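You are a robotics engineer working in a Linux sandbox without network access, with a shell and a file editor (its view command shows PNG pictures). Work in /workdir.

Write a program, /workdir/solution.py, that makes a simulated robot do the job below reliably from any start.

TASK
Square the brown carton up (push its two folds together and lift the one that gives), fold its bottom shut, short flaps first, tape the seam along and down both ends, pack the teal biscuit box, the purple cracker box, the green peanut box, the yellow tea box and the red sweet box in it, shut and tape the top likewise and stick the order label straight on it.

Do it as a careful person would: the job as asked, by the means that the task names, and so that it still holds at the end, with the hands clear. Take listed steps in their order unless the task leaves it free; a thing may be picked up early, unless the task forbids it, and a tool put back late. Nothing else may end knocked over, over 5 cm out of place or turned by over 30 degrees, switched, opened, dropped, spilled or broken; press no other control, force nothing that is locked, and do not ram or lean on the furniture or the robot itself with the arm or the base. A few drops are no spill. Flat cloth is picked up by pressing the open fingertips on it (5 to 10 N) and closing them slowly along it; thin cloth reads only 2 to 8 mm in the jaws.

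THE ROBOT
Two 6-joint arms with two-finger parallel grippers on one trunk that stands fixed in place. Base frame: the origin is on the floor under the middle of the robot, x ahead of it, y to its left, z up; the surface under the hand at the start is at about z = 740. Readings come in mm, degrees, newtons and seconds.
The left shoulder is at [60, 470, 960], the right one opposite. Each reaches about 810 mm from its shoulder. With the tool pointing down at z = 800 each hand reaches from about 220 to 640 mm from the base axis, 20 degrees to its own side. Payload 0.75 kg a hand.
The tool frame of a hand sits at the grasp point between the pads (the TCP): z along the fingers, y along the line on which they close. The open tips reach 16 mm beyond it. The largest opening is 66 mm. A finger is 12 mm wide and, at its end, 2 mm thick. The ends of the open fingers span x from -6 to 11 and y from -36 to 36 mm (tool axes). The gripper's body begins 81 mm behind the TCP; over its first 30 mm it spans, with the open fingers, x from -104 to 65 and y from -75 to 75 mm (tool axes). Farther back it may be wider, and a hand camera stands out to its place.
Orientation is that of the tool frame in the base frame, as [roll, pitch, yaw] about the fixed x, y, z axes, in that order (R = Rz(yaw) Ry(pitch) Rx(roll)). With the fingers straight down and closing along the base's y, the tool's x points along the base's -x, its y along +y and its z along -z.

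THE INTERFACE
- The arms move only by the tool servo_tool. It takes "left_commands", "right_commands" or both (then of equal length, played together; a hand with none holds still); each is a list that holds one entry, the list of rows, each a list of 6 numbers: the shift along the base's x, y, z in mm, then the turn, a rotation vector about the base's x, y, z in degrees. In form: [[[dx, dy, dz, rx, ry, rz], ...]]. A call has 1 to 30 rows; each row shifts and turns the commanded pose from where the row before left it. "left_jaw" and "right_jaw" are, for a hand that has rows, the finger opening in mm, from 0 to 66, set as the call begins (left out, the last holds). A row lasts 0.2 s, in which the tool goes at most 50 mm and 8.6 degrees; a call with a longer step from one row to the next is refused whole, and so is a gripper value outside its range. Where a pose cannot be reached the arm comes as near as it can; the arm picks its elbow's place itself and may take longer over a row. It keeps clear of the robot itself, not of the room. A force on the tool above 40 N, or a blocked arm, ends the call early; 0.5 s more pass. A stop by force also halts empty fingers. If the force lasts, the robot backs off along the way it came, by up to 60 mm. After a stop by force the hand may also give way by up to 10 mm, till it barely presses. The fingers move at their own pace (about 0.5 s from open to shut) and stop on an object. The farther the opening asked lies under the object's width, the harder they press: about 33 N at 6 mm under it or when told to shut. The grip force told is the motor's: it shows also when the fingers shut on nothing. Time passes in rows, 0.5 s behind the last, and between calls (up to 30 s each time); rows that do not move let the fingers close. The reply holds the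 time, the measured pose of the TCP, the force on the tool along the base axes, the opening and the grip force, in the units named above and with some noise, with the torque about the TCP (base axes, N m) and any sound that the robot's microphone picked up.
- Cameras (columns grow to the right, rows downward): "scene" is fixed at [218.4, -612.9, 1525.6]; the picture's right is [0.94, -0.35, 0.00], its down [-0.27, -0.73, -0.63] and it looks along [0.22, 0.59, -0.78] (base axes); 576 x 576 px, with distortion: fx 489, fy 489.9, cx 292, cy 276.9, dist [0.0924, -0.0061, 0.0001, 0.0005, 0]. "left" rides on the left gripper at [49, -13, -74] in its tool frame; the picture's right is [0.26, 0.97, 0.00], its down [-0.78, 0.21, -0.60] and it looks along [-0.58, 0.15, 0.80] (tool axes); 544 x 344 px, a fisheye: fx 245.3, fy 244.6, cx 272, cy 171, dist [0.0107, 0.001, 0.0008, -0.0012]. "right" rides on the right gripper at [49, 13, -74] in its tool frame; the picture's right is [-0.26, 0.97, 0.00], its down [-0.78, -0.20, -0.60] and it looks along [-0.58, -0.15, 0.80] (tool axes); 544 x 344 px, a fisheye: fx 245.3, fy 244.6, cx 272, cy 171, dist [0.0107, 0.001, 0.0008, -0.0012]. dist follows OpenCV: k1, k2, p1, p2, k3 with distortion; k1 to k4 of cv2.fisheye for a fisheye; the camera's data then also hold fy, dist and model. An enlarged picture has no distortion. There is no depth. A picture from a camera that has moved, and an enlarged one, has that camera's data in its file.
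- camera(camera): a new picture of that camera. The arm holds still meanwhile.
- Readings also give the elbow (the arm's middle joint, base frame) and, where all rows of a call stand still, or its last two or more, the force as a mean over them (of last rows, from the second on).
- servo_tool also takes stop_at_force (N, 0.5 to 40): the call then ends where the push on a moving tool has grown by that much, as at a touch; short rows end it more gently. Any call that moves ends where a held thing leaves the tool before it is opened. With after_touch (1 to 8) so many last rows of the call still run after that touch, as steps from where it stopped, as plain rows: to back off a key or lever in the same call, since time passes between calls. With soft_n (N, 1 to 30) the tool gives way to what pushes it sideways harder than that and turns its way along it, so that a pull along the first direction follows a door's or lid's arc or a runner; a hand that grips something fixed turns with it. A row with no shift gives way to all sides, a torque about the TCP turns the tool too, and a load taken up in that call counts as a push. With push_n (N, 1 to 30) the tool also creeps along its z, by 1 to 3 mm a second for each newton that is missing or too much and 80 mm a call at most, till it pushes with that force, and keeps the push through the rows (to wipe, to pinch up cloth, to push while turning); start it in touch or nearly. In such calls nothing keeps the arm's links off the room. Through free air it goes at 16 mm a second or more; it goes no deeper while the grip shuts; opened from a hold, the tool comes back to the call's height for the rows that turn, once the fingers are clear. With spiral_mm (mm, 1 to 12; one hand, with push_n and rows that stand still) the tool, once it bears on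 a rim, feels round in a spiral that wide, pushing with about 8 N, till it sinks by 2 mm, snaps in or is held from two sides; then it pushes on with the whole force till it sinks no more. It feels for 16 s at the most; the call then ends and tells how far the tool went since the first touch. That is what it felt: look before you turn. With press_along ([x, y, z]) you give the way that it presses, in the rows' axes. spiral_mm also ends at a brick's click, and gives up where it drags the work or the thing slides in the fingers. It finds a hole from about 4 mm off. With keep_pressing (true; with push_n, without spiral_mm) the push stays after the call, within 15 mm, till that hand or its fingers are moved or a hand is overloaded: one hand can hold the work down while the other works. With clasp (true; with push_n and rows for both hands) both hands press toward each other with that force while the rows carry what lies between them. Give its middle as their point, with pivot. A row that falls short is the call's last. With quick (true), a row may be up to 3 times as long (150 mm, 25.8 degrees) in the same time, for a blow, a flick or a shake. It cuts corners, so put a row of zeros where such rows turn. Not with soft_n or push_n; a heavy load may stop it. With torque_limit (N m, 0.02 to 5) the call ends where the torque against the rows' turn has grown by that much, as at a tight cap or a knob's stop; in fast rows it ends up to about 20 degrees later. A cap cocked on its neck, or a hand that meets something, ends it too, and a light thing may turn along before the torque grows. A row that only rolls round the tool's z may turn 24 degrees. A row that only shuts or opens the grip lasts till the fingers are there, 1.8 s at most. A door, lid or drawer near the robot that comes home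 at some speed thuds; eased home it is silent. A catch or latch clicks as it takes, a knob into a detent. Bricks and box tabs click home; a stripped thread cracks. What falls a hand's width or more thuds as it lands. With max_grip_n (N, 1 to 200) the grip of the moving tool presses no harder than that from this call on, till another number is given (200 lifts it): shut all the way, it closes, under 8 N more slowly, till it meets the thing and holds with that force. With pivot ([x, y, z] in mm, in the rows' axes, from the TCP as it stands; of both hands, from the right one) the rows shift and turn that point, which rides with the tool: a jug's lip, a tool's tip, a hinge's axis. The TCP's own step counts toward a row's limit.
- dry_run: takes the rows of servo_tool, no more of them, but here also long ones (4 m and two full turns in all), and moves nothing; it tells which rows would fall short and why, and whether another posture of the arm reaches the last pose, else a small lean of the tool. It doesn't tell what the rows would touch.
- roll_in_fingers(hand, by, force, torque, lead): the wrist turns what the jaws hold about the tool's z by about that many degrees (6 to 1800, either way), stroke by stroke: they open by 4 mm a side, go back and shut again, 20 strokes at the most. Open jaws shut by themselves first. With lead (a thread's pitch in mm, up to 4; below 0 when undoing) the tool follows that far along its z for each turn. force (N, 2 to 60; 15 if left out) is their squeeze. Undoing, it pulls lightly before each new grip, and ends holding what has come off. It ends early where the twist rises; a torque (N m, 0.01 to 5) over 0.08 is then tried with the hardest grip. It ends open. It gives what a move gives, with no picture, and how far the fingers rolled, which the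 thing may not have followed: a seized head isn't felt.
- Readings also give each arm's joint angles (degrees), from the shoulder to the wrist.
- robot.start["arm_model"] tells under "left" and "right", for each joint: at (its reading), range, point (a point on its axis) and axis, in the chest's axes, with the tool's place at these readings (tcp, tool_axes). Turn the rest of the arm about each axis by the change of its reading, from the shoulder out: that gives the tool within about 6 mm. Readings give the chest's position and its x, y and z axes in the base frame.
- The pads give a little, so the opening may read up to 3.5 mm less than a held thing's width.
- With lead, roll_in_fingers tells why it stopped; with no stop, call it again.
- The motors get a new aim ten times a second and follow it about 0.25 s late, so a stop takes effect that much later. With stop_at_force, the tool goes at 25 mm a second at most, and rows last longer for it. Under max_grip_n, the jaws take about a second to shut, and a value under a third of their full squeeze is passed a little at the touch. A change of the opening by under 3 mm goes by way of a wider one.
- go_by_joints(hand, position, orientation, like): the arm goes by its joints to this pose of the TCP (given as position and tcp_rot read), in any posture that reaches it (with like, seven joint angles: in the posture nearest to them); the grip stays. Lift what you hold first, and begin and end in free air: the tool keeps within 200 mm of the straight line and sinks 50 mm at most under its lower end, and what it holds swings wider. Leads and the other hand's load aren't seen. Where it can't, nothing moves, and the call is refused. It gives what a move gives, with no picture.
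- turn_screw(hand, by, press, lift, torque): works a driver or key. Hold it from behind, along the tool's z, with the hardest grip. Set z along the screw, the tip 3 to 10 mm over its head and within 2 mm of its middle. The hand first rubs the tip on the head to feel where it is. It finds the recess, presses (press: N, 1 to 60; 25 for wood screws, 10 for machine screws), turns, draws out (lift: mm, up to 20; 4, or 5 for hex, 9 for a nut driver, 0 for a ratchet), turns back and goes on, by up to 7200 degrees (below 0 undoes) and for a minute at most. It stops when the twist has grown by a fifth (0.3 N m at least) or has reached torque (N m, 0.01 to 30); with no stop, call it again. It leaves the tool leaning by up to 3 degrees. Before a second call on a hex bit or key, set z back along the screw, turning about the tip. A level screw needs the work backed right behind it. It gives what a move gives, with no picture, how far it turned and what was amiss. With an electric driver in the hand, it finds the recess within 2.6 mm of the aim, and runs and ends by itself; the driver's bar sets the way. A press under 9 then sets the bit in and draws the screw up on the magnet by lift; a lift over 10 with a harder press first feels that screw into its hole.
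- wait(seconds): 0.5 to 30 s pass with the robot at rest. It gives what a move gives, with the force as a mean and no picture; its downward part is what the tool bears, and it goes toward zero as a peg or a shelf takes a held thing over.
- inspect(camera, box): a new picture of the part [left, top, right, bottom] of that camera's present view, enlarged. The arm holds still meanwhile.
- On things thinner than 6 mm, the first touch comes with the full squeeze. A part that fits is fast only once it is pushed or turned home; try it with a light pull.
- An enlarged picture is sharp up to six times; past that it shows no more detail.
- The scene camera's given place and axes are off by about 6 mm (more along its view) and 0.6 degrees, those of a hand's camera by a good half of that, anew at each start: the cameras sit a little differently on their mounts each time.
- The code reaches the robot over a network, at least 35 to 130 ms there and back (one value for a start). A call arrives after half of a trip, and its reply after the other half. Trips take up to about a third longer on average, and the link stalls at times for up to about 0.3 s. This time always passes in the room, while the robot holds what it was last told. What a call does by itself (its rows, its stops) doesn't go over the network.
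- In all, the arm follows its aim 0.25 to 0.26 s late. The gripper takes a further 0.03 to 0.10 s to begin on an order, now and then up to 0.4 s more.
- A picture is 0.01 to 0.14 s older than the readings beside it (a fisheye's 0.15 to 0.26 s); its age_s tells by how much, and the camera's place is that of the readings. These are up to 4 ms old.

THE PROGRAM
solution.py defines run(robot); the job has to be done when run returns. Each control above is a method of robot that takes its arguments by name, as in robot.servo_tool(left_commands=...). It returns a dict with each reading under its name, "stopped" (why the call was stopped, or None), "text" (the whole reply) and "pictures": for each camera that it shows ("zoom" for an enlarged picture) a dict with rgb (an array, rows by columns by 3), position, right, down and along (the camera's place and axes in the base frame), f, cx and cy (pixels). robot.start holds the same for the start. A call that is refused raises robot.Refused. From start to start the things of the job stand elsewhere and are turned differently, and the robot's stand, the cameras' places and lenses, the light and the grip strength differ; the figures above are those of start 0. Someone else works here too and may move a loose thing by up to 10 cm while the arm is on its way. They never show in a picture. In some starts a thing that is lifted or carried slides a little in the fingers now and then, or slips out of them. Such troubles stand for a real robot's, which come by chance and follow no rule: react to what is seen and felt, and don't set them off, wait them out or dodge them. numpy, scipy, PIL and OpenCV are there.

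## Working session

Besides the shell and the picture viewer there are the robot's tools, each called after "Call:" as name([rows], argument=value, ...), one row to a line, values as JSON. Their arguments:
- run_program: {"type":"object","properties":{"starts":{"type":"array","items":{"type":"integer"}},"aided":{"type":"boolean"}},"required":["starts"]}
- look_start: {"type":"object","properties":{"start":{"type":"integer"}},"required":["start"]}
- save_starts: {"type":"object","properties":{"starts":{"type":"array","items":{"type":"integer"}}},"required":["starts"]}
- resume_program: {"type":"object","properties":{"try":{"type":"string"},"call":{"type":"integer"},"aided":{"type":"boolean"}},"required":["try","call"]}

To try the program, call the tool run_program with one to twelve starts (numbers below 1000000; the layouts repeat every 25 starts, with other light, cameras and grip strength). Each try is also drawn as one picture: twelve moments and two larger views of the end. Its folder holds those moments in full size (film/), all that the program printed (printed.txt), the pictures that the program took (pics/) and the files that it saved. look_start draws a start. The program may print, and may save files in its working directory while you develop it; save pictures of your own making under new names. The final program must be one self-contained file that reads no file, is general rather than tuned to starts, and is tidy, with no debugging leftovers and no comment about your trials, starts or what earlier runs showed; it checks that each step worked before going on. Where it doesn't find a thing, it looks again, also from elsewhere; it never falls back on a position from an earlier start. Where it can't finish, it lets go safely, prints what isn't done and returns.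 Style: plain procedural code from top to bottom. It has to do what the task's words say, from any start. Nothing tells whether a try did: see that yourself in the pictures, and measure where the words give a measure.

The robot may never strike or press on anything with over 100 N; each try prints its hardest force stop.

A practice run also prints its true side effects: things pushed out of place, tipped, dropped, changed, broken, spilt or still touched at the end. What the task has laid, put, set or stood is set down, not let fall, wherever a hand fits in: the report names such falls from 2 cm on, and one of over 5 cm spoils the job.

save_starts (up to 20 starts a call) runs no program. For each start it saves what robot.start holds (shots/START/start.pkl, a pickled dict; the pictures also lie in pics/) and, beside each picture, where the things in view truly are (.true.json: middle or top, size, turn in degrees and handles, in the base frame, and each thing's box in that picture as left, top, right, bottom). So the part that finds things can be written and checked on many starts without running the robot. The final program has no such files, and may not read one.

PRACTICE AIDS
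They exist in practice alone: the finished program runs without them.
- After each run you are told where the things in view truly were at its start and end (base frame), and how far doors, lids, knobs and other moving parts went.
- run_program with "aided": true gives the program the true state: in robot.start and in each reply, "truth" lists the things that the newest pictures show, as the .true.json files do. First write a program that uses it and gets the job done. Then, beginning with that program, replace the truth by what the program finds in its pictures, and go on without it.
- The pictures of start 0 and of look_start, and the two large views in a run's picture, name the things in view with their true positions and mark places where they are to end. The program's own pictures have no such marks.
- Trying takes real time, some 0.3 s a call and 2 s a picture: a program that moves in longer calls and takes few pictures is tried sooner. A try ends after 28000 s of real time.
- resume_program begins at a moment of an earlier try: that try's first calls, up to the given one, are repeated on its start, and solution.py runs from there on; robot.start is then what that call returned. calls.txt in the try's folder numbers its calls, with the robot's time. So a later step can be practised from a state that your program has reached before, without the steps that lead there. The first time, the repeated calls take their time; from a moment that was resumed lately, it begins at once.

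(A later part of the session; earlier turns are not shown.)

```bash
cd /workdir; cat src/15_room.py src/30_things.py
```

```text
# ---------------------------------------------------------------- keeping clear of things

def block(T, size):
    return SimpleNamespace(pose=T, half=vec(*size) / 2)


def between(low, high):
    return block(pose((vec(*low) + high) / 2), vec(*high) - low)


def placed(T, blocks):
    return [block(T @ b.pose, 2 * b.half) for b in blocks]


def surface(blocks, step=17):
    """Points all over the blocks."""
    points = [np.zeros((0, 3))]
    for b in blocks:
        grid = np.array(list(itertools.product(*(np.linspace(-1, 1, math.ceil(2 * h / step) + 1) for h in b.half))))
        points.append(apply(b.pose, grid[(np.abs(grid) == 1).any(1)] * b.half))
    return np.vstack(points)


def furniture():
    poster = pose((810, 0, 850), frame((-0.87, 0, 0.49), (0, 1, 0)))
    return {"table": [between((255, -1500, TABLE - 100), (1000, 1500, TABLE))],
            "bench": [between((-300, -900, 0), (172, 900, 832))],
            "poster": placed(poster, [between((-130, -1500, -100), (260, 1500, 0))])}


def hand_blocks(arm):
    """The gripper's body with both cameras and the wrist, in the tool frame."""
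    return [between((-23, -75, -99), (19, 75, -75)), between((-40, -22, -135), (28, 22, -95)),
            block(pose((-90, 0, -116), ry(24)), (48, 50, 26)), between((-70, -12, -135), (-40, 12, -112)),
            block(pose((40, 13 * MIRROR[arm], -83)), (46, 22, 20)), between((-34, -34, -222), (34, 34, -135))]


@functools.cache
def hand_points(arm, jaw):
    fingers = [(x, side * (jaw / 2 + y), 16 - back) for back in range(0, 90, 8) for side in (-1, 1)
               for x in (-3 - min(0.38 * back, 26), 8 + min(0.27 * back, 18))
               for y in (0.07 * back, 2 + min(0.42 * back, 22))]
    return np.vstack([fingers, surface(hand_blocks(arm))])


def arm_blocks(arm, q, jaw, load=EMPTY):
    """The whole arm, in the base frame."""
    T, joints, axes = chain(arm, q)
    links = [block(pose((a + b) / 2, frame(b - a, axes[1])), (width, width, norm(b - a) + 40))
             for a, b, width in ((joints[1], joints[2], 90), (joints[2], joints[3], 60))]
    fingers = [between((-6 - x, -jaw / 2 - y, z - 30), (10 + x, jaw / 2 + y, z))
               for x, y, z in ((6, 10, 16), (16, 20, -14), (20, 24, -44))]
    return links + placed(T, hand_blocks(arm) + fingers + load.blocks)


def stacked(blocks):
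    poses = np.array([b.pose for b in blocks])
    return poses[:, :3, :3], np.einsum("bji,bj->bi", poses[:, :3, :3], poses[:, :3, 3]), np.array([b.half for b in blocks])


def obstacles(arm, ignore=()):
    other = ARMS[arm == "left"]
    room = {**S.room, other: arm_blocks(other, S.q[other], opening(other), S.load[other])}
    return stacked([b for name, blocks in room.items() if name not in ignore for b in blocks])


def distances(points, stack):
    """For each of the stacked blocks the distance of the nearest point; negative inside."""
    axes, centres, half = stack
    out = np.abs(points @ axes - centres[:, None]) - half[:, None]
    return (norm(np.maximum(out, 0)) + np.minimum(out.max(-1), 0)).min(1)


def free_round(name, blocks):
    """How far a thing would be from the others if it took up these blocks."""
    others = [b for thing, parts in S.room.items() if thing not in (name, "table") for b in parts]
    return distances(surface(blocks, 25), stacked(others)).min()


def clearance(arm, q, stack, jaw, load=EMPTY):
    T, joints, _ = chain(arm, q)
    points = apply(T, np.vstack([hand_points(arm, round(jaw)), load.points]))
    near = distances(points[::12], stack) < 110
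    hand = distances(points, [part[near] for part in stack]).min(initial=60)
    return min(hand, distances(np.linspace(joints[2], joints[3], 8), stack).min() - 32)


def follow(arm, q, way):
    """The joint angles along straight lines through the poses, or None where the arm cannot do that smoothly."""
    path = [q]
    for start, end in zip(way, way[1:]):
        step = difference(start, end)
        count = math.ceil(max(norm(step[:3]) / 25, norm(step[3:]) / 8, 1))
        for t in np.arange(1, count + 1) / count:
            path.append(nearest(arm, stepped(start, step * t), path[-1]))
            if path[-1] is None or np.abs(path[-1] - path[-2]).max() > 30:
                return None
    return path


def ease(path):
    """How far, in degrees, a path keeps from the joints' limits, the straight elbow and the straight wrist."""
    path = np.array(path)
    return min(margin(path), path[:, 2].min() - ELBOW_OFFSET - 12, 2 * np.abs(path[:, 4]).min() - 10)


def choose(arm, options, jaw, ignore=(), load=EMPTY, least=3):
    """The best of several options, each with a way of poses and a cost; None if the arm can follow none of them.

    The option is given its first and last joint angles and a score.
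    """
    stack, paths, best = obstacles(arm, ignore), [], None
    for option in options:
        for q in solutions(arm, option.way[0]):
            path = follow(arm, q, option.way) if ease([q]) > 4 else None
            if path and ease(path) > 4:
                paths.append((min(ease(path), 14) - 0.02 * (abs(q[3]) + abs(q[5]) / 2) - option.cost, path, option))
    for merit, path, option in sorted(paths, key=lambda entry: -entry[0]):
        if best and merit + 16 <= best.score:
            break
        room = 16
        for q in path[::-1]:
            room = min(room, clearance(arm, q, stack, jaw, load)) if room >= least else room
        if room >= least and (not best or merit + room > best.score):
            best = SimpleNamespace(**vars(option), first=path[0], last=path[-1], score=merit + room)
    return best


def option(way, cost=0.0, **more):
    return SimpleNamespace(way=way, cost=cost, **more)


def route(arm, target, jaw):
    """Joint angles to go through on the way to the target: the shortest clear way over a few likely postures."""
    stack, load, start = obstacles(arm), S.load[arm], S.q[arm]
    ends = [(forward(arm, q)[:3, 3], clearance(arm, q, stack, jaw, load)) for q in (start, target)]

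    def clear(q):
        T = forward(arm, q)
        wanted = min(26, *(room - 3 + 0.12 * norm(T[:3, 3] - at) for at, room in ends))
        return seated(T, load) and clearance(arm, q, stack, jaw, load) > wanted

    nodes = [start, target]
    for q in (start, target):
        T = forward(arm, q)
        ways_out = [UP * 40, UP * 90, UP * 170, UP * 260, -T[:3, 2] * 50, UP * 80 - T[:3, 2] * 100]
        nodes += [nearest(arm, shifted(T, out), q) for out in ways_out]
    for _ in range(70):
        nodes.append(start + (target - start) * S.random.random() + S.random.normal((0, -20, 0, 0, 0, 0), (22, 20, 22, 30, 30, 30)))
    nodes = nodes[:2] + [q for q in nodes[2:] + [PARK] if q is not None and ease([q]) > 4 and abs(q[4]) > 20 and clear(q)]
    nodes, tools = np.array(nodes), np.array([forward(arm, q)[:3, 3] for q in nodes])
    lengths = np.maximum(norm(tools - tools[:, None]), 3.5 * np.abs(nodes - nodes[:, None]).max(-1))
    costs, proven = lengths + 40 + 200 * (np.outer(nodes[:, 4], nodes[:, 4]) < 0), set()
    while True:
        before = dijkstra(costs, indices=1, return_predecessors=True)[1]
        if before[0] < 0:
            raise Trouble(f"the {arm} arm finds no clear way")
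        path = [0]
        while path[-1] != 1:
            path.append(before[path[-1]])
        for i, j in zip(path, path[1:]):
            steps = np.linspace(nodes[i], nodes[j], math.ceil(costs[i, j] / 18) + 1)[1:-1]
            if (i, j) not in proven and not all(map(clear, S.random.permutation(steps))):
                costs[i, j] = costs[j, i] = np.inf
                break
            proven.add((i, j))
        else:
            return [nodes[i] for i in path[1:]]


def run_way(arm, path, jaw=None, **options):
    """Like go, for a way on which nothing should stop the hand."""
    reason = go(arm, path, jaw, **options)
    if reason:
        raise Trouble(f"the {arm} arm was stopped: {reason}")


def run_regardless(arm, path, jaw=None, **options):
    """Like run_way, where it does no harm if the work slips out of the fingers on the way."""
    if go(arm, path, jaw, **options):
        run_way(arm, path[-1] if isinstance(path, list) else path, jaw, **options)


def both(left, right, **options):
    reason = move(left, right, **options)
    if reason:
        raise Trouble(f"the arms were stopped: {reason}")


def travel(arm, target, jaw=None, speed=38):
    """Takes the arm through free air to these joint angles. Through the straight wrist it has to go by its joints."""
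    way = [S.q[arm]]
    for q in route(arm, target, max(opening(arm), jaw or 0)):
        last = way[-1]
        if last[4] * q[4] < 0:
            shares = sorted(np.clip((vec(-14, 14) - last[4]) / (q[4] - last[4]), 0, 1))
            before, after = (last + (q - last) * share for share in shares)
            run_way(arm, way[1:] + [before], jaw, speed=speed, turn=speed / 5)
            by_joints(arm, servo_pose(arm, after, np.zeros(3), 0, 0), after)
            way = [after]
        way.append(q)
    run_way(arm, way[1:], jaw, speed=speed, turn=speed / 5)


def first_hit(eye, directions, blocks):
    """How far rays from the eye go till they meet one of the blocks."""
    reach, directions = np.full(directions.shape[:-1], 1e4, np.float32), np.float32(directions)
    for b in blocks:
        enter, leave = 0, reach
        for axis, half in zip(np.float32(b.pose[:3, :3].T), np.float32(b.half)):
            slope = 1 / (directions @ axis + 1e-9)
            middle, spread = np.float32((b.pose[:3, 3] - eye) @ axis) * slope, half * np.abs(slope)
            enter, leave = np.maximum(enter, middle - spread), np.minimum(leave, middle + spread)
        reach = np.where(enter < leave, enter, reach)
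    return reach


def hidden(eye, points, blocks, short=4):
    """Which of the points one of the blocks hides from the eye."""
    return first_hit(eye, unit(points - eye), blocks) < norm(points - eye) - short


def choose_parking(eye, middle):
    """Each arm is to fold up where it hides least of the table round this y from the fixed camera."""
    work = np.array(list(itertools.product(range(270, 660, 40), middle + np.arange(-420, 341, 40), (760, 930))), float)
    postures = [PARK + (turn, 0, 0, 0, 0, 0) for turn in (0, 20, -20, 40, -40, 55, -60, 70, 85)]
    S.parking = {arm: min(postures, key=lambda q: hidden(eye, work, arm_blocks(arm, q, 66)).sum() + abs(q[0] - PARK[0]) / 10)
                 for arm in ARMS}


def parked(arm):
    return np.abs(S.q[arm] - S.parking[arm]).max() < 1


def park(*arms):
    for arm in arms:
        if not parked(arm):
            travel(arm, S.parking[arm])


def back_off(arm):
    """The hand stops pressing, lets go of what it does not carry, and gets clear of what it touches."""
    if S.load[arm].name in (None, "carton"):
        S.load[arm] = EMPTY
        go(arm, S.q[arm], min(66, opening(arm) + 26), hold=2, max_grip_n=200)
    here, stack = where(arm), obstacles(arm)
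    ways = [[here, shifted(here, UP * up - here[:3, 2] * back)] for up, back in ((55, 10), (35, 40), (0, 55), (20, 0))]
    paths = [path for way in ways if (path := follow(arm, S.q[arm], way)) and margin(path) > 0]
    rooms = [sum(min(clearance(arm, path[k], stack, opening(arm), S.load[arm]), 15) for k in (1, -1)) for path in paths]
    go(arm, paths[np.argmax(rooms)] if paths else S.q[arm], speed=12)


def approach(arm, options, jaw, what, ignore=(), least=3):
    """Takes the arm to the beginning of the best option and returns that."""
    best = choose(arm, options, jaw, ignore, S.load[arm], least)
    if not best:
        raise Trouble(f"the {arm} hand cannot get at {what}")
    travel(arm, best.first, None if S.load[arm].name else jaw)
    return best


def load_of(name, blocks, weight, centre, contact=FINGERTIP, seat=0):
    """What a hand carries, in its tool frame. With seat (1 or -1) its weight has to turn it that way round y."""
    return SimpleNamespace(name=name, blocks=blocks, points=surface(blocks, 22), weight=weight, centre=centre, contact=contact, seat=seat)


def take_up(arm, load, held):
    """The hand carries a thing from the table, with the tool in this pose in the thing's frame."""
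    S.load[arm], S.held = load, held
    S.room.pop(load.name, None)
    S.mislaid.discard(load.name)


def seated(T, load):
    return load.seat * np.cross(T[:3, :3] @ load.centre, -UP * load.weight) @ T[:3, 1] > -90


# ---------------------------------------------------------------- the things
# A standing carton's frame lies on the table under its middle: u (x) along it to the left, v (y) towards the robot.

HALF_LONG, HALF_WIDE, HEIGHT, CARD, FLAP = 113.5, 78.5, 115, 3.5, 76
LEGS = 74  # how much higher it stands while it is bottom up, on its open top flaps
RIGHT_END, LEFT_END, NEAR, FAR = range(4)
SPRUNG_BACK = 52  # the angle at which a long flap rests once it has been folded
SIDES = ((180, 111.75, 109, 144), (0, 111.75, 109, 144), (90, 76.75, 113, 214), (-90, 76.75, 113, 214))  # way out, reach, hinge height, width
BOXES = {"teal": vec(115, 50, 36), "green": vec(90, 45, 34), "yellow": vec(80, 52, 42),
         "purple": vec(110, 48, 40), "red": vec(70, 40, 26)}  # in the best order for packing
LABEL, LABEL_HEIGHT = vec(114, 76), 815
ROLL, ROLLER, ROLLER_RADIUS, GUN_HEIGHT = vec(35.5, 8.5, 0), vec(141.5, -50.5, 0), 12, 769
GUN = [block(pose(ROLL - UP * 2, rz(a)), (106, 42, 54)) for a in (0, 45, 90, 135)] + [
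    between((-154, -28, -15), (-33, -7, 15)), between((129, -62, -29), (153, -24, 29)), between((60, -55, -29), (135, -20, 25))]
FEEDER = [between((-36, -58, -75), (88, 58, 0)), between((-57, -38, -2), (0, 38, 0))]  # in the label's frame, which overhangs at -x


def on_table(x, y, turn, height=0):
    return pose((x, y, TABLE + height), rz(turn))


def turn_of(T):
    return heading(T[:3, 0])


def lying(T, angle):
    """A lying carton's frame is on the table under its lowest wall, with x towards its top end and y towards the left fold.

    Its angle is that of the short walls: 2 when flat, 90 when square.
    """
    return SimpleNamespace(pose=T, angle=angle, legs=None)


def standing(T, legs, flaps=(0, 0, 0, 0)):
    return SimpleNamespace(pose=T, legs=legs, flaps=list(flaps))


def changed(carton, **fields):
    return SimpleNamespace(**{**vars(carton), **fields})


def with_flaps(carton, angles):
    return changed(carton, flaps=[angles.get(side, angle) for side, angle in enumerate(carton.flaps)])


def flap_frame(carton, side, angle):
    """On the middle of a flap's hinge: x out of its outer face, z towards its free edge."""
    way_out, reach, height, _ = SIDES[side]
    return carton.pose @ pose(UP * (carton.legs + height), rz(way_out)) @ pose((reach, 0, 0), ry(-angle))


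def tube_blocks(tube):
    rise = vec(0, -cos(tube.angle), sin(tube.angle)) * 150
    corners, blocks = [vec(0, 110, CARD), vec(0, -110, CARD), vec(0, -110, CARD) + rise, vec(0, 110, CARD) + rise], []
    for a, b in zip(corners, corners[1:] + corners[:1]):
        wall = tube.pose @ pose((a + b) / 2, frame((1, 0, 0), a - b))
        for along, length, slit in ((0, HEIGHT - 8, 0), (-92.5, 78, 6), (92.5, 78, 6)):
            blocks.append(block(wall @ pose((CARD / 2, 0, along)), (CARD, norm(b - a) - slit, length)))
    return blocks


def carton_blocks(carton):
    """The carton's sheets of card, each with x outwards."""
    if carton.legs is None:
        return tube_blocks(carton)
    blocks = [block(carton.pose @ pose(UP * (carton.legs + CARD), ry(90)), (2 * CARD, 2 * HALF_WIDE, 2 * HALF_LONG))]
    for side, angle in enumerate(carton.flaps):
        height, width = carton.legs + SIDES[side][2], SIDES[side][3]
        blocks.append(block(flap_frame(carton, side, 0) @ pose(-UP * height / 2), (CARD, width + 13, height)))
        blocks.append(block(flap_frame(carton, side, angle) @ pose(UP * FLAP / 2), (CARD, width, FLAP)))
    return blocks


def note_carton(carton):
    S.carton, S.place["carton"], S.room["carton"] = carton, carton.pose, carton_blocks(carton)


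def note_place(name, T):
    S.place[name] = T
    S.room[name] = [block(T, S.sizes[name])] if name in BOXES else placed(T, GUN if name == "gun" else FEEDER)


def note_neighbours():
    """The things of another job stand to the right of the gun: a low tray in front, taller parts behind it."""
    y = S.place["gun"][1, 3]
    S.room["neighbours"] = [between((200, -1200, 700), (900, y - 90, 792)), between((480, -1200, 700), (900, y - 108, 862))]
```

```bash
cd /workdir; cat src/33_match.py src/35_find.py
```

```text
# ---------------------------------------------------------------- matching a model of a thing to pictures

WOOD = vec(170, 138, 99)
HUES = {"teal": (183, 24, 0.10), "green": (120, 50, 0.07), "yellow": (48, 12, 0.20), "purple": (334, 25, 0.08),
        "red": (5, 15, 0.18), "tape": (29, 12, 0.48), "card": (31, 12, 0.16)}  # hue, its tolerance, least saturation
BUDGET, BEAM = 250000, 6


def balance_colours(views, middle):
    """Each camera's gains are to give the table the colour of its wood."""
    table = np.array(list(itertools.product(range(280, 640, 15), middle + np.arange(-300, 301, 15), [TABLE])))
    colours = {view.camera: [] for view in views}
    for view in views:
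        pixels = project(view, table)
        colours[view.camera].extend(sample(view.rgb, pixels)[sample(view.free, pixels, cv2.INTER_NEAREST) > 0])
    S.gains = {camera: WOOD / np.median(seen, 0) for camera, seen in colours.items()}


def picture_map(view, kind, shrink):
    """For the picture, shrunk by this factor: its edges' structure tensor, or how much each pixel has of a colour."""
    def ramp(values, low, high):
        return np.clip((values - low) / (high - low), 0, 1)

    def shrunk(image):
        return cv2.GaussianBlur(cv2.resize(image, None, fx=1 / shrink, fy=1 / shrink, interpolation=cv2.INTER_AREA), (0, 0), 0.8)

    if (kind, shrink) in view.maps:
        return view.maps[kind, shrink]
    rgb = np.float32(view.rgb * S.gains[view.camera])
    if kind == "edges":
        logs = np.log(shrunk(rgb) + 25)
        logs = 2.5 * logs - 1.5 * logs.mean(2, keepdims=True)
        gx, gy = (cv2.Sobel(logs, cv2.CV_32F, *axis, scale=1 / 8) for axis in ((1, 0), (0, 1)))
        image = np.dstack([(gx * gx).mean(2), (gx * gy).mean(2), (gy * gy).mean(2)])
        if shrink > 1:
            image = 0.4 * image + 0.5 * shrink * shrunk(picture_map(view, kind, 1))
    else:
        hue, saturation, value = cv2.split(cv2.cvtColor(cv2.GaussianBlur(rgb, (0, 0), 0.8), cv2.COLOR_RGB2HSV))
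        saturation *= value / (value + 25)
        if kind in HUES:
            middle, tolerance, least = HUES[kind]
            image = shrunk(ramp(np.abs(wrap(hue - middle)), tolerance, 0.6 * tolerance) * ramp(saturation, least, least + 0.08))
        else:
            image = shrunk(ramp(saturation, 0.28, 0.18) * (ramp(value, 120, 170) if kind == "white" else ramp(value, 135, 95)))
    view.maps[kind, shrink] = image
    return image


def line(a, b, step=7):
    """Marks on an edge: pairs of points a millimetre apart."""
    count = math.ceil(norm(b - a) / step)
    points = a + (b - a) * ((np.arange(count) + 0.5) / count)[:, None]
    return np.stack([points, points + unit(b - a)], 1)


def outline(blocks, step=7):
    corners = np.array(list(itertools.product((-1, 1), repeat=3)))
    return np.vstack([line(*apply(b.pose, np.array([p, q]) * b.half), step) for b in blocks
                      for p, q in itertools.combinations(corners, 2) if (p != q).sum() == 1 and norm((p - q) * b.half) > 9])


def rectangle(T, half, step):
    corners = apply(T, [(x * half[0], y * half[1], 0) for x, y in ((1, 1), (-1, 1), (-1, -1), (1, -1), (1, 1))])
    return np.vstack([line(a, b, step) for a, b in itertools.pairwise(corners)])


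def ring(middle, radius, count=36):
    return np.array([[middle + rz(a + da)[:, 0] * radius for da in (0, 57 / radius)] for a in np.arange(count) * 360 / count])


def model_of(blocks, edges, *patches):
    """What a thing looks like. A patch is a colour, what a point is worth with that colour and without it, and the points."""
    parts = [("edges", (0.75, -0.25), edges)] + [(kind, worth, points[:, None]) for kind, worth, points in patches]
    return SimpleNamespace(blocks=blocks, parts=parts)


def depth_map(view, blocks):
    """How far a quarter-size picture sees before the fingers, an arm or one of the blocks gets in the way."""
    if "depth" not in view.maps:
        free = view.free[2::4, 2::4]
        directions = local_rays(view, np.dstack(np.meshgrid(*(np.arange(n) * 4 + 1.5 for n in free.shape[::-1]))))
        view.maps["depth"] = directions, free * first_hit(np.zeros(3), directions, placed(inverse(view.pose), view.arms))
    directions, depth = view.maps["depth"]
    return np.float32(np.minimum(depth, first_hit(np.zeros(3), directions, placed(inverse(view.pose), blocks))))


def sights_of(views, name):
    """The views, each with how far it sees among the things other than this one."""
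    others = [b for thing, blocks in S.room.items() if thing not in (name, "table", "bench", "poster", "neighbours") for b in blocks]
    others += [b for arm in ARMS if S.load[arm].name != name for b in placed(where(arm), S.load[arm].blocks)]
    return [SimpleNamespace(view=view, depth=depth_map(view, others) + 5) for view in views]


def evidence(sight, model, poses, blur, every=1, first=0):
    """For each part of the model, in each of the poses: how well each of its marks shows, and whether it is in sight."""
    view, found = sight.view, []
    eyes = np.einsum("ni,nij->nj", view.pose[:3, 3] - poses[:, :3, 3], poses[:, :3, :3])[:, None]
    shrink = 2 ** int(np.clip(round(math.log2(blur * view.focal[0] / np.median(norm(eyes)) / 2)), 0, 3))
    for kind, _, marks in model.parts:
        marks = marks[first % every::every]
        pixels = project(view, marks.reshape(-1, 3) @ poses[:, :3, :3].transpose(0, 2, 1) + poses[:, None, :3, 3])
        pixels, distance = pixels.reshape(len(poses), *marks.shape[:2], 2), norm(marks[:, 0] - eyes)
        at = pixels[:, :, 0] + 0.5
        clear = (sample(sight.depth, at / 4 - 0.5, cv2.INTER_NEAREST) > distance) & ~hidden(eyes, marks[:, 0], model.blocks, 2)
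        shows = sample(picture_map(view, kind, shrink), at / shrink - 0.5)
        if kind == "edges":
            (c, s), (xx, xy, yy) = np.moveaxis(pixels[:, :, 1] - pixels[:, :, 0], -1, 0), np.moveaxis(shows, -1, 0)
            along = np.abs(xx * c * c + 2 * xy * c * s + yy * s * s) / (c * c + s * s + 1e-9)
            across = np.maximum(np.sqrt(np.abs(xx + yy - along)) - 2 * np.sqrt(along), 0)
            shows = across / (across + 0.025)
        found.append((shows, clear))
    return found


def scores(sights, model, poses, blur):
    every = math.ceil(len(sights) * len(poses) * sum(len(marks) for *_, marks in model.parts) / BUDGET)
    return every * sum(((without + (worth - without) * shows) * clear).sum(1) for k, sight in enumerate(sights)
                       for (_, (worth, without), _), (shows, clear) in zip(model.parts, evidence(sight, model, poses, blur, every, k)))


def appraise(sights, model, T):
    """For each part of the model in this pose: how well it shows on average, and how many times over it is in sight."""
    parts = zip(*(evidence(sight, model, T[None], 2) for sight in sights))
    return [vec(np.sum(shows * clear) / max(np.sum(clear), 1), np.sum(clear) / clear.shape[-1])
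            for shows, clear in (map(np.array, zip(*part)) for part in parts)]


def fit(sights, model, guess, span, step=14, plane=None):
    """The model's best pose within span (x, y, turn) of the guess. It moves in the plane, by default the guess's own x and y."""
    plane = guess if plane is None else plane

    def poses(moves):
        T, c, s = np.tile(np.eye(4), (len(moves), 1, 1)), np.cos(np.radians(moves[:, 2])), np.sin(np.radians(moves[:, 2]))
        T[:, :2, 3], T[:, 0, 0], T[:, 0, 1], T[:, 1, 0], T[:, 1, 1] = moves[:, :2], c, -s, s, c
        return plane @ T @ inverse(plane) @ guess

    def merits(moves, blur):
        return scores(sights, model, poses(moves), blur) - np.minimum(norm(moves[:, :2]) / 10, 8)

    steps = step * vec(1, 1, 57 / norm(model.parts[0][2][:, 0, :2]).max())
    moves = np.array(list(itertools.product(*(np.arange(-n, n + 1) for n in np.round(span / steps))))) * steps
    while len(moves) > 600:
        moves = moves[np.argsort(-merits(moves, step))[:len(moves) // 4]]
    for level in itertools.count():
        merit = merits(moves, steps[0])
        best = moves[np.argsort(-merit)[:max(2, 3 * BEAM >> level)]]
        if steps[0] < 1:
            return SimpleNamespace(pose=poses(best)[0], score=merit.max(), parts=appraise(sights, model, poses(best)[0]))
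        steps /= 2
        nearby = np.array(list(itertools.product((-1, 0, 1), repeat=3)))
        moves = np.unique(np.round(best[:, None] / steps + nearby).reshape(-1, 3), axis=0) * steps


# ---------------------------------------------------------------- finding the things

NEARBY, ANYWHERE, TABLE_MIDDLE = (112, 112), (240, 600), vec(500, -130)
RIVAL_HANDICAP, TAPE_CONTRAST = 5, 0.16


def grid(xs, ys, z=0.0):
    return np.array(list(itertools.product(xs, ys, [z])), float)


def box_model(name, size):
    body = [block(np.eye(4), size)]
    skin = np.vstack([surface([block(np.eye(4), size - 8 * (np.arange(3) != k))], 11) for k in range(3)])
    skin = skin[(np.abs(skin) > size / 2 - 1).any(1) & (skin[:, 2] > 1 - size[2] / 2)]
    return model_of(body, outline(body, 5), (name, (0.75, -0.25), skin), ("card", (-0.4, 0.05), skin))


def label_model(on_feeder=True):
    paper = [block(np.eye(4), (*LABEL, 0.2))]
    white = ("white", (0.4, -0.3), grid(np.linspace(-52, 52, 9), np.linspace(-34, 34, 6), 0.1))
    dark = ("dark", (0.5, -0.5), np.vstack([grid(np.linspace(-15, 75, 9), (-47, 47)), grid((66, 76), np.linspace(-36, 36, 6))]))
    return model_of(paper, outline(paper, 6), *[white, dark][:1 + on_feeder])


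def gun_model():
    top, handle = ROLL + UP * 23, GUN[4]
    edges = np.vstack([ring(top, 54, 48), ring(top, 38, 48), outline([handle], 8)])
    red = np.vstack([ring(top, 31, 16)[:, 0], ring(top, 20, 8)[:, 0], grid(np.linspace(-145, -42, 12), (-22, -13), 15)])
    return model_of([handle, *(block(b.pose, (100, 41, 48)) for b in GUN[:4])], edges, ("red", (1, -0.5), red))


def card_model(blocks):
    """Sheets of card, each with x outwards."""
    faces = [b.pose @ pose((b.half[0], 0, 0)) for b in blocks]
    edges = np.vstack([rectangle(T @ pose(R=ry(90)), b.half[[2, 1]], 9) for T, b in zip(faces, blocks)])
    return model_of(blocks, edges, ("card", (0.03, -0.3), surface(blocks, 45)))


def best_of(fits):
    return max(fits, key=lambda found: found.score)


def spot_box(name, sights, guess, span):
    """The box may lie flat or, less likely, on its long side."""
    fits = []
    for size, favour in ((BOXES[name], 1), (BOXES[name][[0, 2, 1]], 0.9)):
        found = fit(sights, box_model(name, size), on_table(*guess[:2, 3], turn_of(guess), size[2] / 2), (*span, 90))
        fits.append(changed(found, size=size, score=found.score * favour))
    best = best_of(fits)
    if seen := best.score > 12 and best.parts[1][0] > 0.3:
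        S.sizes[name] = best.size
        note_place(name, best.pose)
    return seen


def spot_carton(sights, guess, span):
    """The carton is in the state that was noted or in one of its rivals. Folded long flaps may have sprung back."""
    def fitted(carton, span=None, handicap=0):
        model = card_model(carton_blocks(changed(carton, pose=np.eye(4))))
        found = fit(sights, model, fit(sights, model, carton.pose, (*span, 30), 20).pose if span else carton.pose, (10, 10, 2), 5)
        return changed(found, carton=changed(carton, pose=found.pose), score=found.score - handicap)

    best, shift = fitted(changed(S.carton, pose=guess), span), (guess - S.carton.pose)[:3, 3]
    folded = S.carton.legs is not None and S.carton.flaps[FAR] > 0
    for rival in S.rivals + [with_flaps(S.carton, {NEAR: angle, FAR: angle}) for angle in (SPRUNG_BACK, 90) if folded]:
        if rival.legs is not None and rival.legs == best.carton.legs:
            best = best_of([best, fitted(changed(rival, pose=best.pose), None, RIVAL_HANDICAP)])
        else:
            best = best_of([best, fitted(changed(rival, pose=shifted(rival.pose, shift)), span, RIVAL_HANDICAP)])
    for change in (8, 4, 2) if S.rivals and best.carton.legs is None else ():
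        best = best_of([best] + [fitted(changed(best.carton, angle=a)) for a in best.carton.angle + vec(-change, change) if a >= 7])
    if seen := best.score > 10 and best.parts[0][0] > 0.22 and best.parts[1][0] > 0.7:
        note_carton(best.carton)
        S.rivals = []
    return seen


def spot(name, views, span=NEARBY):
    """Notes where the views show the thing, if they do so within this span of its last place. Tells whether they do."""
    sights, guess = sights_of(views, name), S.place[name]
    if span == ANYWHERE:
        guess = pose((*TABLE_MIDDLE, guess[2, 3]), guess[:3, :3])
    if name == "carton":
        return spot_carton(sights, guess, span)
    if name in BOXES:
        return spot_box(name, sights, guess, span)
    found = fit(sights, gun_model() if name == "gun" else label_model(), guess, (*span, 40))
    if seen := found.score > 12 and found.parts[0][0] > 0.42 and found.parts[1][0] > 0.3:
        note_place(name, found.pose)
    return seen


def middle_of(name):
    return np.mean([b.pose[:3, 3] for b in carton_blocks(S.carton)], 0) if name == "carton" else S.place[name][:3, 3]


def views_near(name):
    return views_of(middle_of(name), {"carton": 560, "gun": 480}.get(name, 330))


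def find(name):
    """Finds the thing near its last place or else, with a hand's camera, anywhere on the table."""
    places = [middle_of(name)] + [vec(480, S.middle + y, TABLE) for y in (0, 220, -220)]
    if not (spot(name, views_near(name)) or any(spot(name, peer(at, UP) + [look("scene")], ANYWHERE) for at in places)):
        raise Trouble(f"{title(name)} was not found")
    S.mislaid.discard(name)


def title(name):
    return f"the {name} box" if name in BOXES else f"the {name}"


def look_again(name, limit=14):
    """Someone may have moved the thing while the hand was on its way. Returns the small correction that its pose needs."""
    expected = S.place[name]
    if not spot(name, views_near(name)):
        S.mislaid.add(name)
    elif norm(difference(expected, S.place[name]) / (limit, limit, 4, 1, 1, limit / 2)) < 1:
        return S.place[name] @ inverse(expected)
    raise Trouble(f"{title(name)} is not where it was")


def close_in(arm, name, options, jaw, what=None, least=3):
    """Like approach, with the options corrected by a new look at the thing from there."""
    first = approach(arm, options, jaw, what or title(name), [name], least)
    correction = look_again(name, 36)
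    options = [changed(o, way=list(correction @ o.way), cost=o.cost + 6 * (o.way is not first.way)) for o in options]
    return approach(arm, options, jaw, what or title(name), [name], least - 4)


def surface_heights(points):
    """The true heights of those of the calibration's points that lie on the table or on top of a thing; 0 for the others."""
    heights = np.where((points[:, 0] < 680) & (points[:, 1] > S.place["gun"][1, 3] - 50), TABLE, 0)
    for b in [S.room[name][0] for name in (*BOXES, "label")] + [S.room["label"][1], *S.room["carton"]]:
        inside = (np.abs(apply(inverse(b.pose), points)[:, :2]) < b.half[:2]).all(1)
        heights[inside] = np.maximum(heights[inside], b.pose[2, 3] + b.half[2])
    return heights * (np.abs(points[:, 2] - heights) < 9)


def find_everything():
    """Calibrates the arms and the cameras on pictures of the table, and finds the things in these pictures."""
    S.place = {name: on_table(*TABLE_MIDDLE, 0, height - TABLE) for name, height in (("label", LABEL_HEIGHT), ("gun", GUN_HEIGHT))}
    S.place.update({name: on_table(*TABLE_MIDDLE, 0) for name in (*BOXES, "carton")})
    S.carton, eye = lying(S.place["carton"], 2), vec(*S.robot.start["pictures"]["scene"]["position"])
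    choose_parking(eye, TABLE_MIDDLE[1])
    both(*S.parking.values())
    S.scene = look("scene")
    balance_colours([S.scene], TABLE_MIDDLE[1])
    S.middle = S.place["label"][1, 3] + 145 if spot("label", [S.scene], ANYWHERE) else TABLE_MIDDLE[1]
    choose_parking(eye, S.middle)
    views = survey(S.middle)
    bundle = calibrate(views)
    balance_colours(views, S.middle)
    missing = [name for name in S.place if not spot(name, views, ANYWHERE)]
    if not missing:
        adjust(views, bundle, surface_heights(bundle.points))
    for name in S.place:
        if name in missing or not spot(name, views, (28, 28)):
            find(name)
    note_neighbours()
    S.leftmost = max(S.place[name][1, 3] for name in BOXES) + 10


def colour_area(view, kind, T, half):
    """How many square millimetres of a level rectangle show this colour."""
    points = apply(T, grid(*(np.arange(-h, h, 4) for h in half)))
    pixels = project(view, points)
    return 16 * (sample(picture_map(view, kind, 1), pixels) * sample(view.free, pixels, cv2.INTER_NEAREST)).sum()


def tape_shows(view, face, start, end):
    """How strongly a band of the tape's width stands out on a face (x along the seam, z outwards); None if it is not in sight."""
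    across = np.arange(-60, 61, 3)
    points = apply(face, grid(np.linspace(start, end, 6), across))
    pixels, eye = project(view, points), view.pose[:3, 3]
    depth = sample(sights_of([view], "carton")[0].depth, pixels / 4 - 0.375, cv2.INTER_NEAREST)
    if unit(eye - face[:3, 3]) @ face[:3, 2] < 0.2 or (depth < norm(points - eye)).mean() > 0.1:
        return None
    logs = np.median(np.log(sample(view.rgb, pixels) + 20.0).reshape(6, -1, 3), 0)
    logs = 2.5 * logs - 1.5 * logs.mean(1, keepdims=True)

    def step_at(v):
        return logs[(across > v + 3) & (across < v + 16)].mean(0) - logs[(across < v - 3) & (across > v - 16)].mean(0)

    return max(np.sqrt(max(0, -step_at(v - 24) @ step_at(v + 24))) for v in range(-15, 16, 3))
```

```bash
cd /workdir; cat src/40_square.py src/60_flaps.py
```

```text
# ---------------------------------------------------------------- squaring the carton up
# The flat carton gives only if the fingertips' edges bear on the folds right between the two layers of card;
# pressed higher or lower, it lifts as a whole.

TIP_CORNERS = np.array([(x, y, 16) for x in (-3, 8) for y in (-2, 2)], float)
FINGER_SIDE = vec(-5.4, 0, 9.8)
OPENING = ((2, 12), (7, 17), (14, 20), (24, 18), (32, 11), (40, 7), (50, 5), (60, 4), (70, 4), (82, 3))  # angle, squeeze
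LANDING_GAP, OVERFOLDING = 7, (88, 100, 112, 124, 135)


def shoved(angle, give):
    """How far the carton has gone to the right by this angle. At first the right hand shoves it up to the left one."""
    return give * np.interp(angle, (40, 82), (0, 1)) - LANDING_GAP


def opening_angles(tube):
    return [tube.angle] + [angle for angle, _ in OPENING if angle > tube.angle + 3]


@functools.cache
def leaning_away(angle, towards, least, roll):
    """The left hand's steepest orientation in which its body clears the wall at this angle."""
    for tilt in range(least, 50, 3):
        R = aim(towards, tilt, roll)
        body = apply(tip(vec(0, 0, 0), R), surface(hand_blocks("left")))
        if (body[body[:, 2] < 160 * sin(angle)] @ vec(0, sin(angle), cos(angle))).min(initial=0) > -4:
            break
    return R


def left_fold_way(tube, give, along, towards, tilt, roll):
    """The closed fingertips stand against the left fold and lean away from the wall as it rises."""
    def at(angle, gap=0.0):
        R = leaning_away(min(round(angle, -1) + 10, 85), towards, tilt, roll)
        corners, height = TIP_CORNERS @ R.T, np.interp(angle, (40, 50, 82), (0, 4, 10) if give else (0, 0, 0))
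        fold = 110 + CARD * sin(angle) - height * cos(angle) - shoved(angle, give)
        return tube.pose @ pose(vec(along, fold + gap, height) - (0, corners[:, 1].min(), corners[:, 2].min()), R)

    landing = at(tube.angle)
    return [shifted(landing, UP * 70), landing, *map(at, opening_angles(tube)), shifted(at(82, 30), UP * 70)]


def right_fold_way(tube, give, along, towards, first_tilt, last_tilt):
    """The side of the closed fingers takes the right fold up, leans over it, and presses it on past square and back."""
    def at(angle, gap=0.0):
        tilt = np.interp(angle, (24, 45, 62, 82, 112, 135), (first_tilt, 2, -16, -25, -27, last_tilt))
        R = ry(-np.interp(angle, (100, 135), (0, 20))) @ aim(np.interp(angle, (24, 100), (towards, 85)), tilt)
        height = 2 * CARD + 150 * sin(angle) - np.interp(tube.angle, (4, 10), (0, 5))
        return tube.pose @ tip(vec(along, -110 - 150 * cos(angle) - shoved(angle, give) - gap, height), R, FINGER_SIDE)

    landing = at(tube.angle, 2 * LANDING_GAP + 1)
    past = map(at, opening_angles(tube) + [*OVERFOLDING, 120, 100, 85])
    return [shifted(landing, UP * 70), landing, *past, shifted(at(85, 40), UP * 50)]


def right_fold_options(tube):
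    options = []
    for give, along, towards, first, last in itertools.product((0, 50, 100, 150), (-10, -36, 25), (85, 72), (23, 17), (-27, -12)):
        cost = give / 12 + abs(along + 15) / 10 + (85 - towards) / 8 + (23 - first) / 4 + (last + 27) / 3
        options.append(option(right_fold_way(tube, give, along, towards, first, last), cost, give=give, along=along))
    return options


def left_fold_options(tube, give, middle):
    options = []
    for along, towards, roll in itertools.product((42, 20, -2, -24, -44), (-100, -86, -72, -60), (0, 180)):
        cost = abs(along - middle - 15) / 10 + ((towards + 86) / 11) ** 2 + roll / 120
        options.append(option(left_fold_way(tube, give, along, towards, 22 if roll else 25, roll), cost))
    return options


def squaring_score(tube):
    right = choose("right", right_fold_options(tube), 0, ["carton", "table", "left"], least=2)
    left = right and choose("left", left_fold_options(tube, right.give, right.along), 0, ["carton", "table", "right"], least=2)
    return min(left.score, right.score) if left else -math.inf


def dragging_options(arm, tube, place):
    """A hand's fingertips press on the flat carton, near the fold on its side, and take it along."""
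    options, spots = [], (88, 50, 10) if arm == "left" else (-200, -160, -120)
    for (k, across), along, swing, tilt in itertools.product(enumerate(spots), (0, -36, 36), (0, -25, 25), (16, 30, 44)):
        point = apply(tube.pose, (along, across, 9))
        press = tip(point, aim(heading(point - SHOULDER[arm]) + swing, tilt))
        end = place @ inverse(tube.pose) @ press
        options.append(option([shifted(press, UP * 45), press, end, shifted(end, UP * 45)], 5 * k + (abs(along) + abs(swing) + tilt) / 15))
    return options


def can_drag(tube, place):
    return all(choose(arm, dragging_options(arm, tube, place), 0, ["carton", *ARMS]) for arm in ARMS)


def squaring_place(tube):
    """The flat carton where it lies or, if the hands hardly get at its folds there, at a better place nearby, if any."""
    best, best_score, places = tube, squaring_score(tube), []
    turns = [turn for turn in range(-24, 25, 8) if abs(turn) < 10 or abs(turn_of(tube.pose) + turn) < 10]
    for x, y, turn in itertools.product((20, 0, -35, -70), (0, -15, 15, -30, 30, -45, 55), turns) if best_score < 6 else ():
        step = vec(x, y, 0, 0, 0, turn)
        swept = [placed(stepped(tube.pose, step * t), [between((-132, -260, 0), (132, 110, 12))])[0] for t in (0.5, 1)]
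        moved = changed(tube, pose=stepped(tube.pose, step))
        if free_round("carton", swept) > 9 and apply(moved.pose, (0, -75, 0))[0] > 335:
            places.append((3 + norm(step[:3]) / 20 + abs(turn) / 8, moved))
    for cost, moved in sorted(places, key=lambda entry: entry[0]):
        if best_score < 12 - cost and (score := min(squaring_score(moved), 14) - cost) > best_score and can_drag(tube, moved.pose):
            best, best_score = moved, score
    return best if best_score > -math.inf else None


def clear_left_fold():
    """Carries the box that lies nearest to the left fold elsewhere."""
    name = min(BOXES, key=lambda name: norm(S.place[name][:3, 3] - apply(S.carton.pose, (0, 130, 0))))
    S.room["kept free"] = placed(S.carton.pose, [between((-132, -260, -8), (132, 160, 0))])
    try:
        if not carry_nearer(name, ARMS):
            raise Trouble("the hands cannot get at the carton's folds")
    finally:
        del S.room["kept free"]


def drag_tube(place):
    """The soft arms trail behind, so they are led on till the fingertips have gone all the way."""
    ways = [approach(arm, dragging_options(arm, S.carton, place), 0, "the flat carton", ["carton"]).way for arm in ARMS]
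    _, starts, ends, aways = look_again("carton") @ np.array(ways).swapaxes(0, 1)

    def hands_at(poses, leads=(0, 0), force=7):
        both(*(pressing(shifted(T, lead), -UP * force) for T, lead in zip(poses, leads)), speed=9, turn=3, hold=1)
        return np.array([(T - where(arm))[:3, 3] * (1, 1, 0) for arm, T in zip(ARMS, poses)])

    both(*(shifted(T, UP * 12) for T in starts), speed=20)
    settle(*ARMS)
    at_rest, leads = hands_at(starts), np.zeros((2, 3))
    mark("pressed")
    for _ in range(4):
        lags = hands_at(ends, leads) - at_rest
        mark("dragged")
        if norm(lags).max() < 3:
            break
        leads = np.clip(leads + lags, -25, 25)
    hands_at(ends, -lags)
    both(*([shifted(T, -lag - UP * 45), shifted(T, -lag)] for T, lag in zip(aways, lags)), speed=15)
    note_carton(changed(S.carton, pose=place))


def touch_down(targets):
    """Lowers the fingertips till something holds them up. Tells for each hand how far above its target that is."""
    above = dict.fromkeys(targets, 2.5)
    for k in range(5):
        before = above
        both(*(pressing(shifted(targets[arm], UP * (before[arm] - 2.5)), -UP * 3) if arm in targets else None for arm in ARMS), speed=6, hold=1)
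        above = {arm: where(arm)[2, 3] - targets[arm][2, 3] for arm in targets}
        if k and all(before[arm] - above[arm] < 1 for arm in targets):
            break
    return above


def most_force(arm, direction):
    """The force that the soft arm can bring up without its command running too far ahead."""
    rest, pushing = (servo_pose(arm, S.q[arm], direction * newtons, 0, 0) for newtons in (0, 10))
    return 10 * 47 / norm((pushing - rest)[:3, 3])


def finger_distance():
    return norm(apply(where("left"), FINGERTIP) - apply(where("right"), FINGER_SIDE))


def square_up():
    """Squeezes the two folds and lifts the right one. The card springs back, so it is folded past square and held."""
    best = approach("right", right_fold_options(S.carton), 0, "the right fold", ["carton", "table"], least=-3)
    left = approach("left", left_fold_options(S.carton, best.give, best.along), 0, "the left fold", ["carton", "table"], least=-3).way
    correction = look_again("carton")
    left, right = correction @ left, correction @ best.way
    tube, S.rivals = S.carton, [changed(S.carton, angle=angle) for angle in (2, 25, 50, 70, 88)]
    across, angles, flat = tube.pose[:3, 1], opening_angles(tube), tube.angle < 5
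    both(shifted(left[1], UP * 18), shifted(right[1], UP * 18), speed=20)
    settle(*ARMS)
    lowest = shifted(right[1], UP * (TABLE - apply(right[1], TIP_CORNERS)[:, 2].min()))
    above = touch_down({"left": left[1], **({"right": lowest} if flat else {})})
    mark(f"landed {above}")
    if max(above.values()) > 6:
        raise Trouble("a fingertip did not come down beside the fold")
    left = [shifted(T, UP * above["left"]) for T in left]
    right = [shifted(T, UP * (above["right"] + S.fold_height) * flat) for T in right] if flat else right
    both(pressing(left[1], -UP * 5), [shifted(right[1], UP), shifted(right[1], across * 3)], speed=5)
    settle("right", within=0.7)
    run_way("right", pressing(right[2], across * 5), speed=5, hold=2)
    mark("shoved")
    left, right = ([shifted(T, (where(arm) - way[2])[:3, 3] * (1, 1, 0)) for T in way] for arm, way in zip(ARMS, (left, right)))
    line = unit((apply(left[2], FINGERTIP) - apply(right[2], FINGER_SIDE)) * (1, 1, 0))
    squeezes = np.minimum(np.interp(angles, *zip(*OPENING)), most_force("right", line))
    for k, (angle, f) in enumerate(zip(angles, squeezes)):
        down = 3 + 0.4 * f if angle < 45 or not best.give else 0
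        both(pressing(left[2 + k], -line * min(0.7 * f + 1, most_force("left", line)) - UP * down),
             pressing(right[2 + k], line * f - UP * (2 if angle < 5 else max(0, angle - 24) * f / 40)), speed=7, turn=4, hold=k == 0)
        mark(f"opening {angle} {f:.0f} {finger_distance():.1f}")
        if k == 0:
            closed = finger_distance()
        if flat and angle <= 24 and finger_distance() < 355:
            S.fold_height -= 1.4
            raise Trouble("a fingertip slid over the fold")
        if flat and angle == 24 and finger_distance() > closed - 4:
            S.fold_height += 1
            both(pressing(left[2], -line * 4 - UP * 5), pressing(right[2], line * 5), speed=12)
            raise Trouble("the carton lifted without opening")
    square, *past, back1, back2, back3, away = right[2 + len(angles):]
    run_way("right", pressing(square, across * 3 - UP * 14), speed=8, hold=1)
    mark("pressed")
    run_way("left", left[-1], speed=20)
    S.room["carton"] = placed(tube.pose, [between((-132, -114 - best.give, 0), (132, 120 - best.give, 157))])
    park("left")
    for T in past:
        run_way("right", pressing(T, across - UP * 10), speed=10, turn=3)
        mark("past")
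    call("wait", seconds=8)
    run_way("right", [back1, back2, back3, away], speed=12)
    mark("squared")
    note_carton(lying(tube.pose @ pose((0, LANDING_GAP - best.give, 0)), 88))


# ---------------------------------------------------------------- standing it bottom up

HALF_TUBE = HEIGHT / 2 + LEGS
TUBE = 2 * vec(HALF_TUBE, HALF_LONG, HALF_WIDE)


def flap_grasp(oblique, pitch):
    """The fingers above and below the upper bottom flap, relative to the tube's middle."""
    return about((-108, 0, 76.75), ry(pitch)) @ pose((-108, -15, 76.75), frame((cos(oblique), sin(oblique), 0), (0, 0, -1)))


def standing_options(tube, place):
    """Lifted, the tube comes into line with the fingers. It may land leaning, to rock upright between the loosened fingers."""
    def held_at(angle, share, above, pull):
        K = stepped(tube.pose, difference(tube.pose, place @ pose(R=rz(-90))) * share) @ pose((-HALF_WIDE * share, 0, above))
        K = K @ pose(R=ry(angle)) @ pose((-HALF_TUBE * share, 0, HALF_WIDE))
        return shifted(K, (-pull * sin(180 * share), 0, HALF_TUBE * (1 - share) * sin(angle)))

    options = []
    for oblique, pitch, pull, lean in itertools.product((0, 20, 35), (15, 25), (0, 40), (0, 9, 18)):
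        grasp, inline = tube.pose @ pose(UP * HALF_WIDE) @ flap_grasp(oblique, pitch), flap_grasp(oblique, -3)
        swing = [held_at((90 - lean) * t, t, above, pull) @ flap_grasp(oblique, np.interp(t, (0, 0.45), (pitch, -3)))
                 for t, above in ((0, 22), (0.22, 24), (0.45, 24), (0.67, 24), (0.84, 24), (1, 18), (1, 0))]
        upright = pose((held_at(90, 1, 0, 0) @ inline)[:3, 3], swing[-1][:3, :3])
        room = free_round("carton", [block(T @ inverse(inline), TUBE) for T in swing[2:]])
        if room > 3:
            cost = abs(oblique - 20) / 8 + (pitch - 15) / 3 + pull / 20 + lean / 4 + max(0, 20 - room)
            options.append(option([grasp @ pose((0, 0, -60)), grasp, *swing, upright, upright @ pose((0, 0, -62))], cost, to_tool=inverse(inline)))
    return options


def stand_up(place):
    best = close_in("right", "carton", standing_options(S.carton, place), 50, "the bottom flap")
    _, grasp, *swing, down, upright, away = best.way
    S.rivals = [S.carton, changed(S.carton, angle=50), standing(place, LEGS)]
    settle("right", within=3)
    run_way("right", grasp, speed=18)
    run_way("right", grasp, 0, hold=3)
    mark("pinched")
    S.load["right"] = load_of("carton", [block(best.to_tool, TUBE)], 1.5, best.to_tool[:3, 3])
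    run_way("right", swing, speed=13, turn=5)
    settle("right", within=3)
    mark("swung")
    run_way("right", down, speed=6, hold=1)
    mark("down")
    S.load["right"] = EMPTY
    run_way("right", [down, down, upright], 26, speed=7)
    run_way("right", upright, 54, hold=1)
    mark("upright")
    run_way("right", away, speed=15)
    note_carton(S.rivals.pop())


# ---------------------------------------------------------------- folding the flaps
# A finger presses a flap's edge straight down while it follows the edge's arc, so the light carton does not slide.

def edge_of(carton, side, angle, along, reach=FLAP):
    return apply(flap_frame(carton, side, angle), (CARD / 2, along, reach))


def short_flap_way(carton, side, tilt, across):
    """One of the open fingers leans over the flap's edge and pushes it shut; then the two go down astride its hinge."""
    sign, way = (1 if side == LEFT_END else -1), []
    for angle in (0, 6, 12, 22, 35, 50, 65, 80, 95):
        R = carton.pose[:3, :3] @ ry(-sign * np.interp(angle, (50, 95), (30, 0))) @ aim(-90, tilt)
        back = 18 if angle <= 50 else 0
        face = vec(2.5, -sign * (35 + 0.42 * back), 16 - back)
        way.append(tip(edge_of(carton, side, angle, sign * across, FLAP if back else 57), R, face))
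    for u, below in ((90, 12), (92, 35), (101, 35)):
        way.append(carton.pose @ tip(vec(sign * u, across, carton.legs + SIDES[side][2] - below), aim(-90, tilt)))
    return [shifted(way[0], UP * 45), shifted(way[0], UP * 10), *way]


def short_flap_options(carton, side):
    return [option(short_flap_way(carton, side, tilt, across), abs(tilt - 24) / 4) for tilt, across in ((18, -20), (24, -30), (30, -40))]


def fold_short_flap(side):
    """The card springs back, so the flap is squeezed far past shut and held there for a while."""
    *way, astride, low, squeeze = close_in("right", "carton", short_flap_options(S.carton, side), 66, "a short flap").way
    S.rivals = [with_flaps(S.carton, {side: angle}) for angle in (0, 45, 90)]
    run_way("right", way[1], speed=15)
    settle("right")
    run_way("right", [pressing(T, -UP * force) for T, force in zip(way[2:], (3, 7, 7, 7, 7, 6, 5, 4, 4))]
            + [pressing(astride, -UP * 5)], speed=8, turn=4)
    mark("astride")
    run_way("right", pressing(low, -UP * 5), 50, speed=8)
    mark("low")
    run_regardless("right", squeeze, 22, speed=4, hold=3, max_grip_n=15)
    mark("squeezed")
    call("wait", seconds=10)
    run_way("right", [low, astride], 50, speed=8, max_grip_n=200)
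    run_way("right", [shifted(astride, UP * 50), shifted(astride, UP * 130)], 66, speed=20)
    note_carton(S.rivals.pop())
    mark("left")


def long_flap_way(carton, side, steepest, skew):
    """The undersides of the spread fingers lie across the flap's edge."""
    way = []
    for angle in (0, 5, 10, 20, 30, 40, 50, 60, 70, *((80, 86) if side == NEAR else (76,))):
        tilt = min(steepest, 134 - angle) if side == NEAR else 60
        edge = edge_of(carton, side, angle, 10 if side == NEAR else -10) - carton.pose[:3, 1] * CARD / 2 * (1 if side == NEAR else -1)
        way.append(tip(edge, carton.pose[:3, :3] @ aim(-90, tilt) @ rotation(unit((1, 0, 0.27)) * skew), vec(13.4, 0, -4)))
    return [shifted(way[0], UP * 40), shifted(way[0], UP * 10), *way]


def long_flap_options(carton, side):
    return [option(long_flap_way(carton, side, tilt, skew), (84 - tilt) / 4 + abs(skew) / 5)
            for tilt in ((84, 73, 62) if side == NEAR else (84,)) for skew in (0, -12, 12, -22, 22)]


def fold_long_flap(side):
    way = close_in("right", "carton", long_flap_options(S.carton, side), 36, "a long flap").way
    S.rivals = [S.carton, with_flaps(S.carton, {side: SPRUNG_BACK})]
    run_way("right", way[1], speed=15)
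    settle("right")
    run_way("right", [pressing(way[2], -UP * 3)] + [pressing(T, -UP * 8.5) for T in way[3:]], speed=8, turn=4)
    mark("long")
    if side == NEAR:
        call("wait", seconds=4)
        run_way("right", shifted(way[-2], UP * 110 + S.carton.pose[:3, 1] * 20))
    note_carton(with_flaps(S.carton, {NEAR: SPRUNG_BACK} if side == NEAR else {NEAR: 73, FAR: 80}))


def on_top(carton, u, v, above, towards, tilt):
    return carton.pose @ tip(vec(u, v, carton.legs + HEIGHT + above), aim(towards, tilt))


def holding_options(carton):
    """The left hand's spread fingertips on both long flaps, at the left end."""
    return [option([on_top(carton, 84, 0, above, 180, tilt) for above in (70, 32, 4, 0)], abs(tilt - 48) / 3) for tilt in (40, 48, 56)]


def hold_flaps():
    way = close_in("left", "carton", holding_options(S.carton), 62, "the long flaps").way
    run_way("left", way[1])
    settle("left")
    run_way("left", [way[2], pressing(way[3], -UP * 18)], speed=10)
    run_way("right", [goal("right"), shifted(goal("right"), UP * 40 - S.carton.pose[:3, 0] * 20)], speed=15)
    note_carton(changed(S.carton, flaps=[90] * 4))
    mark("held")
```

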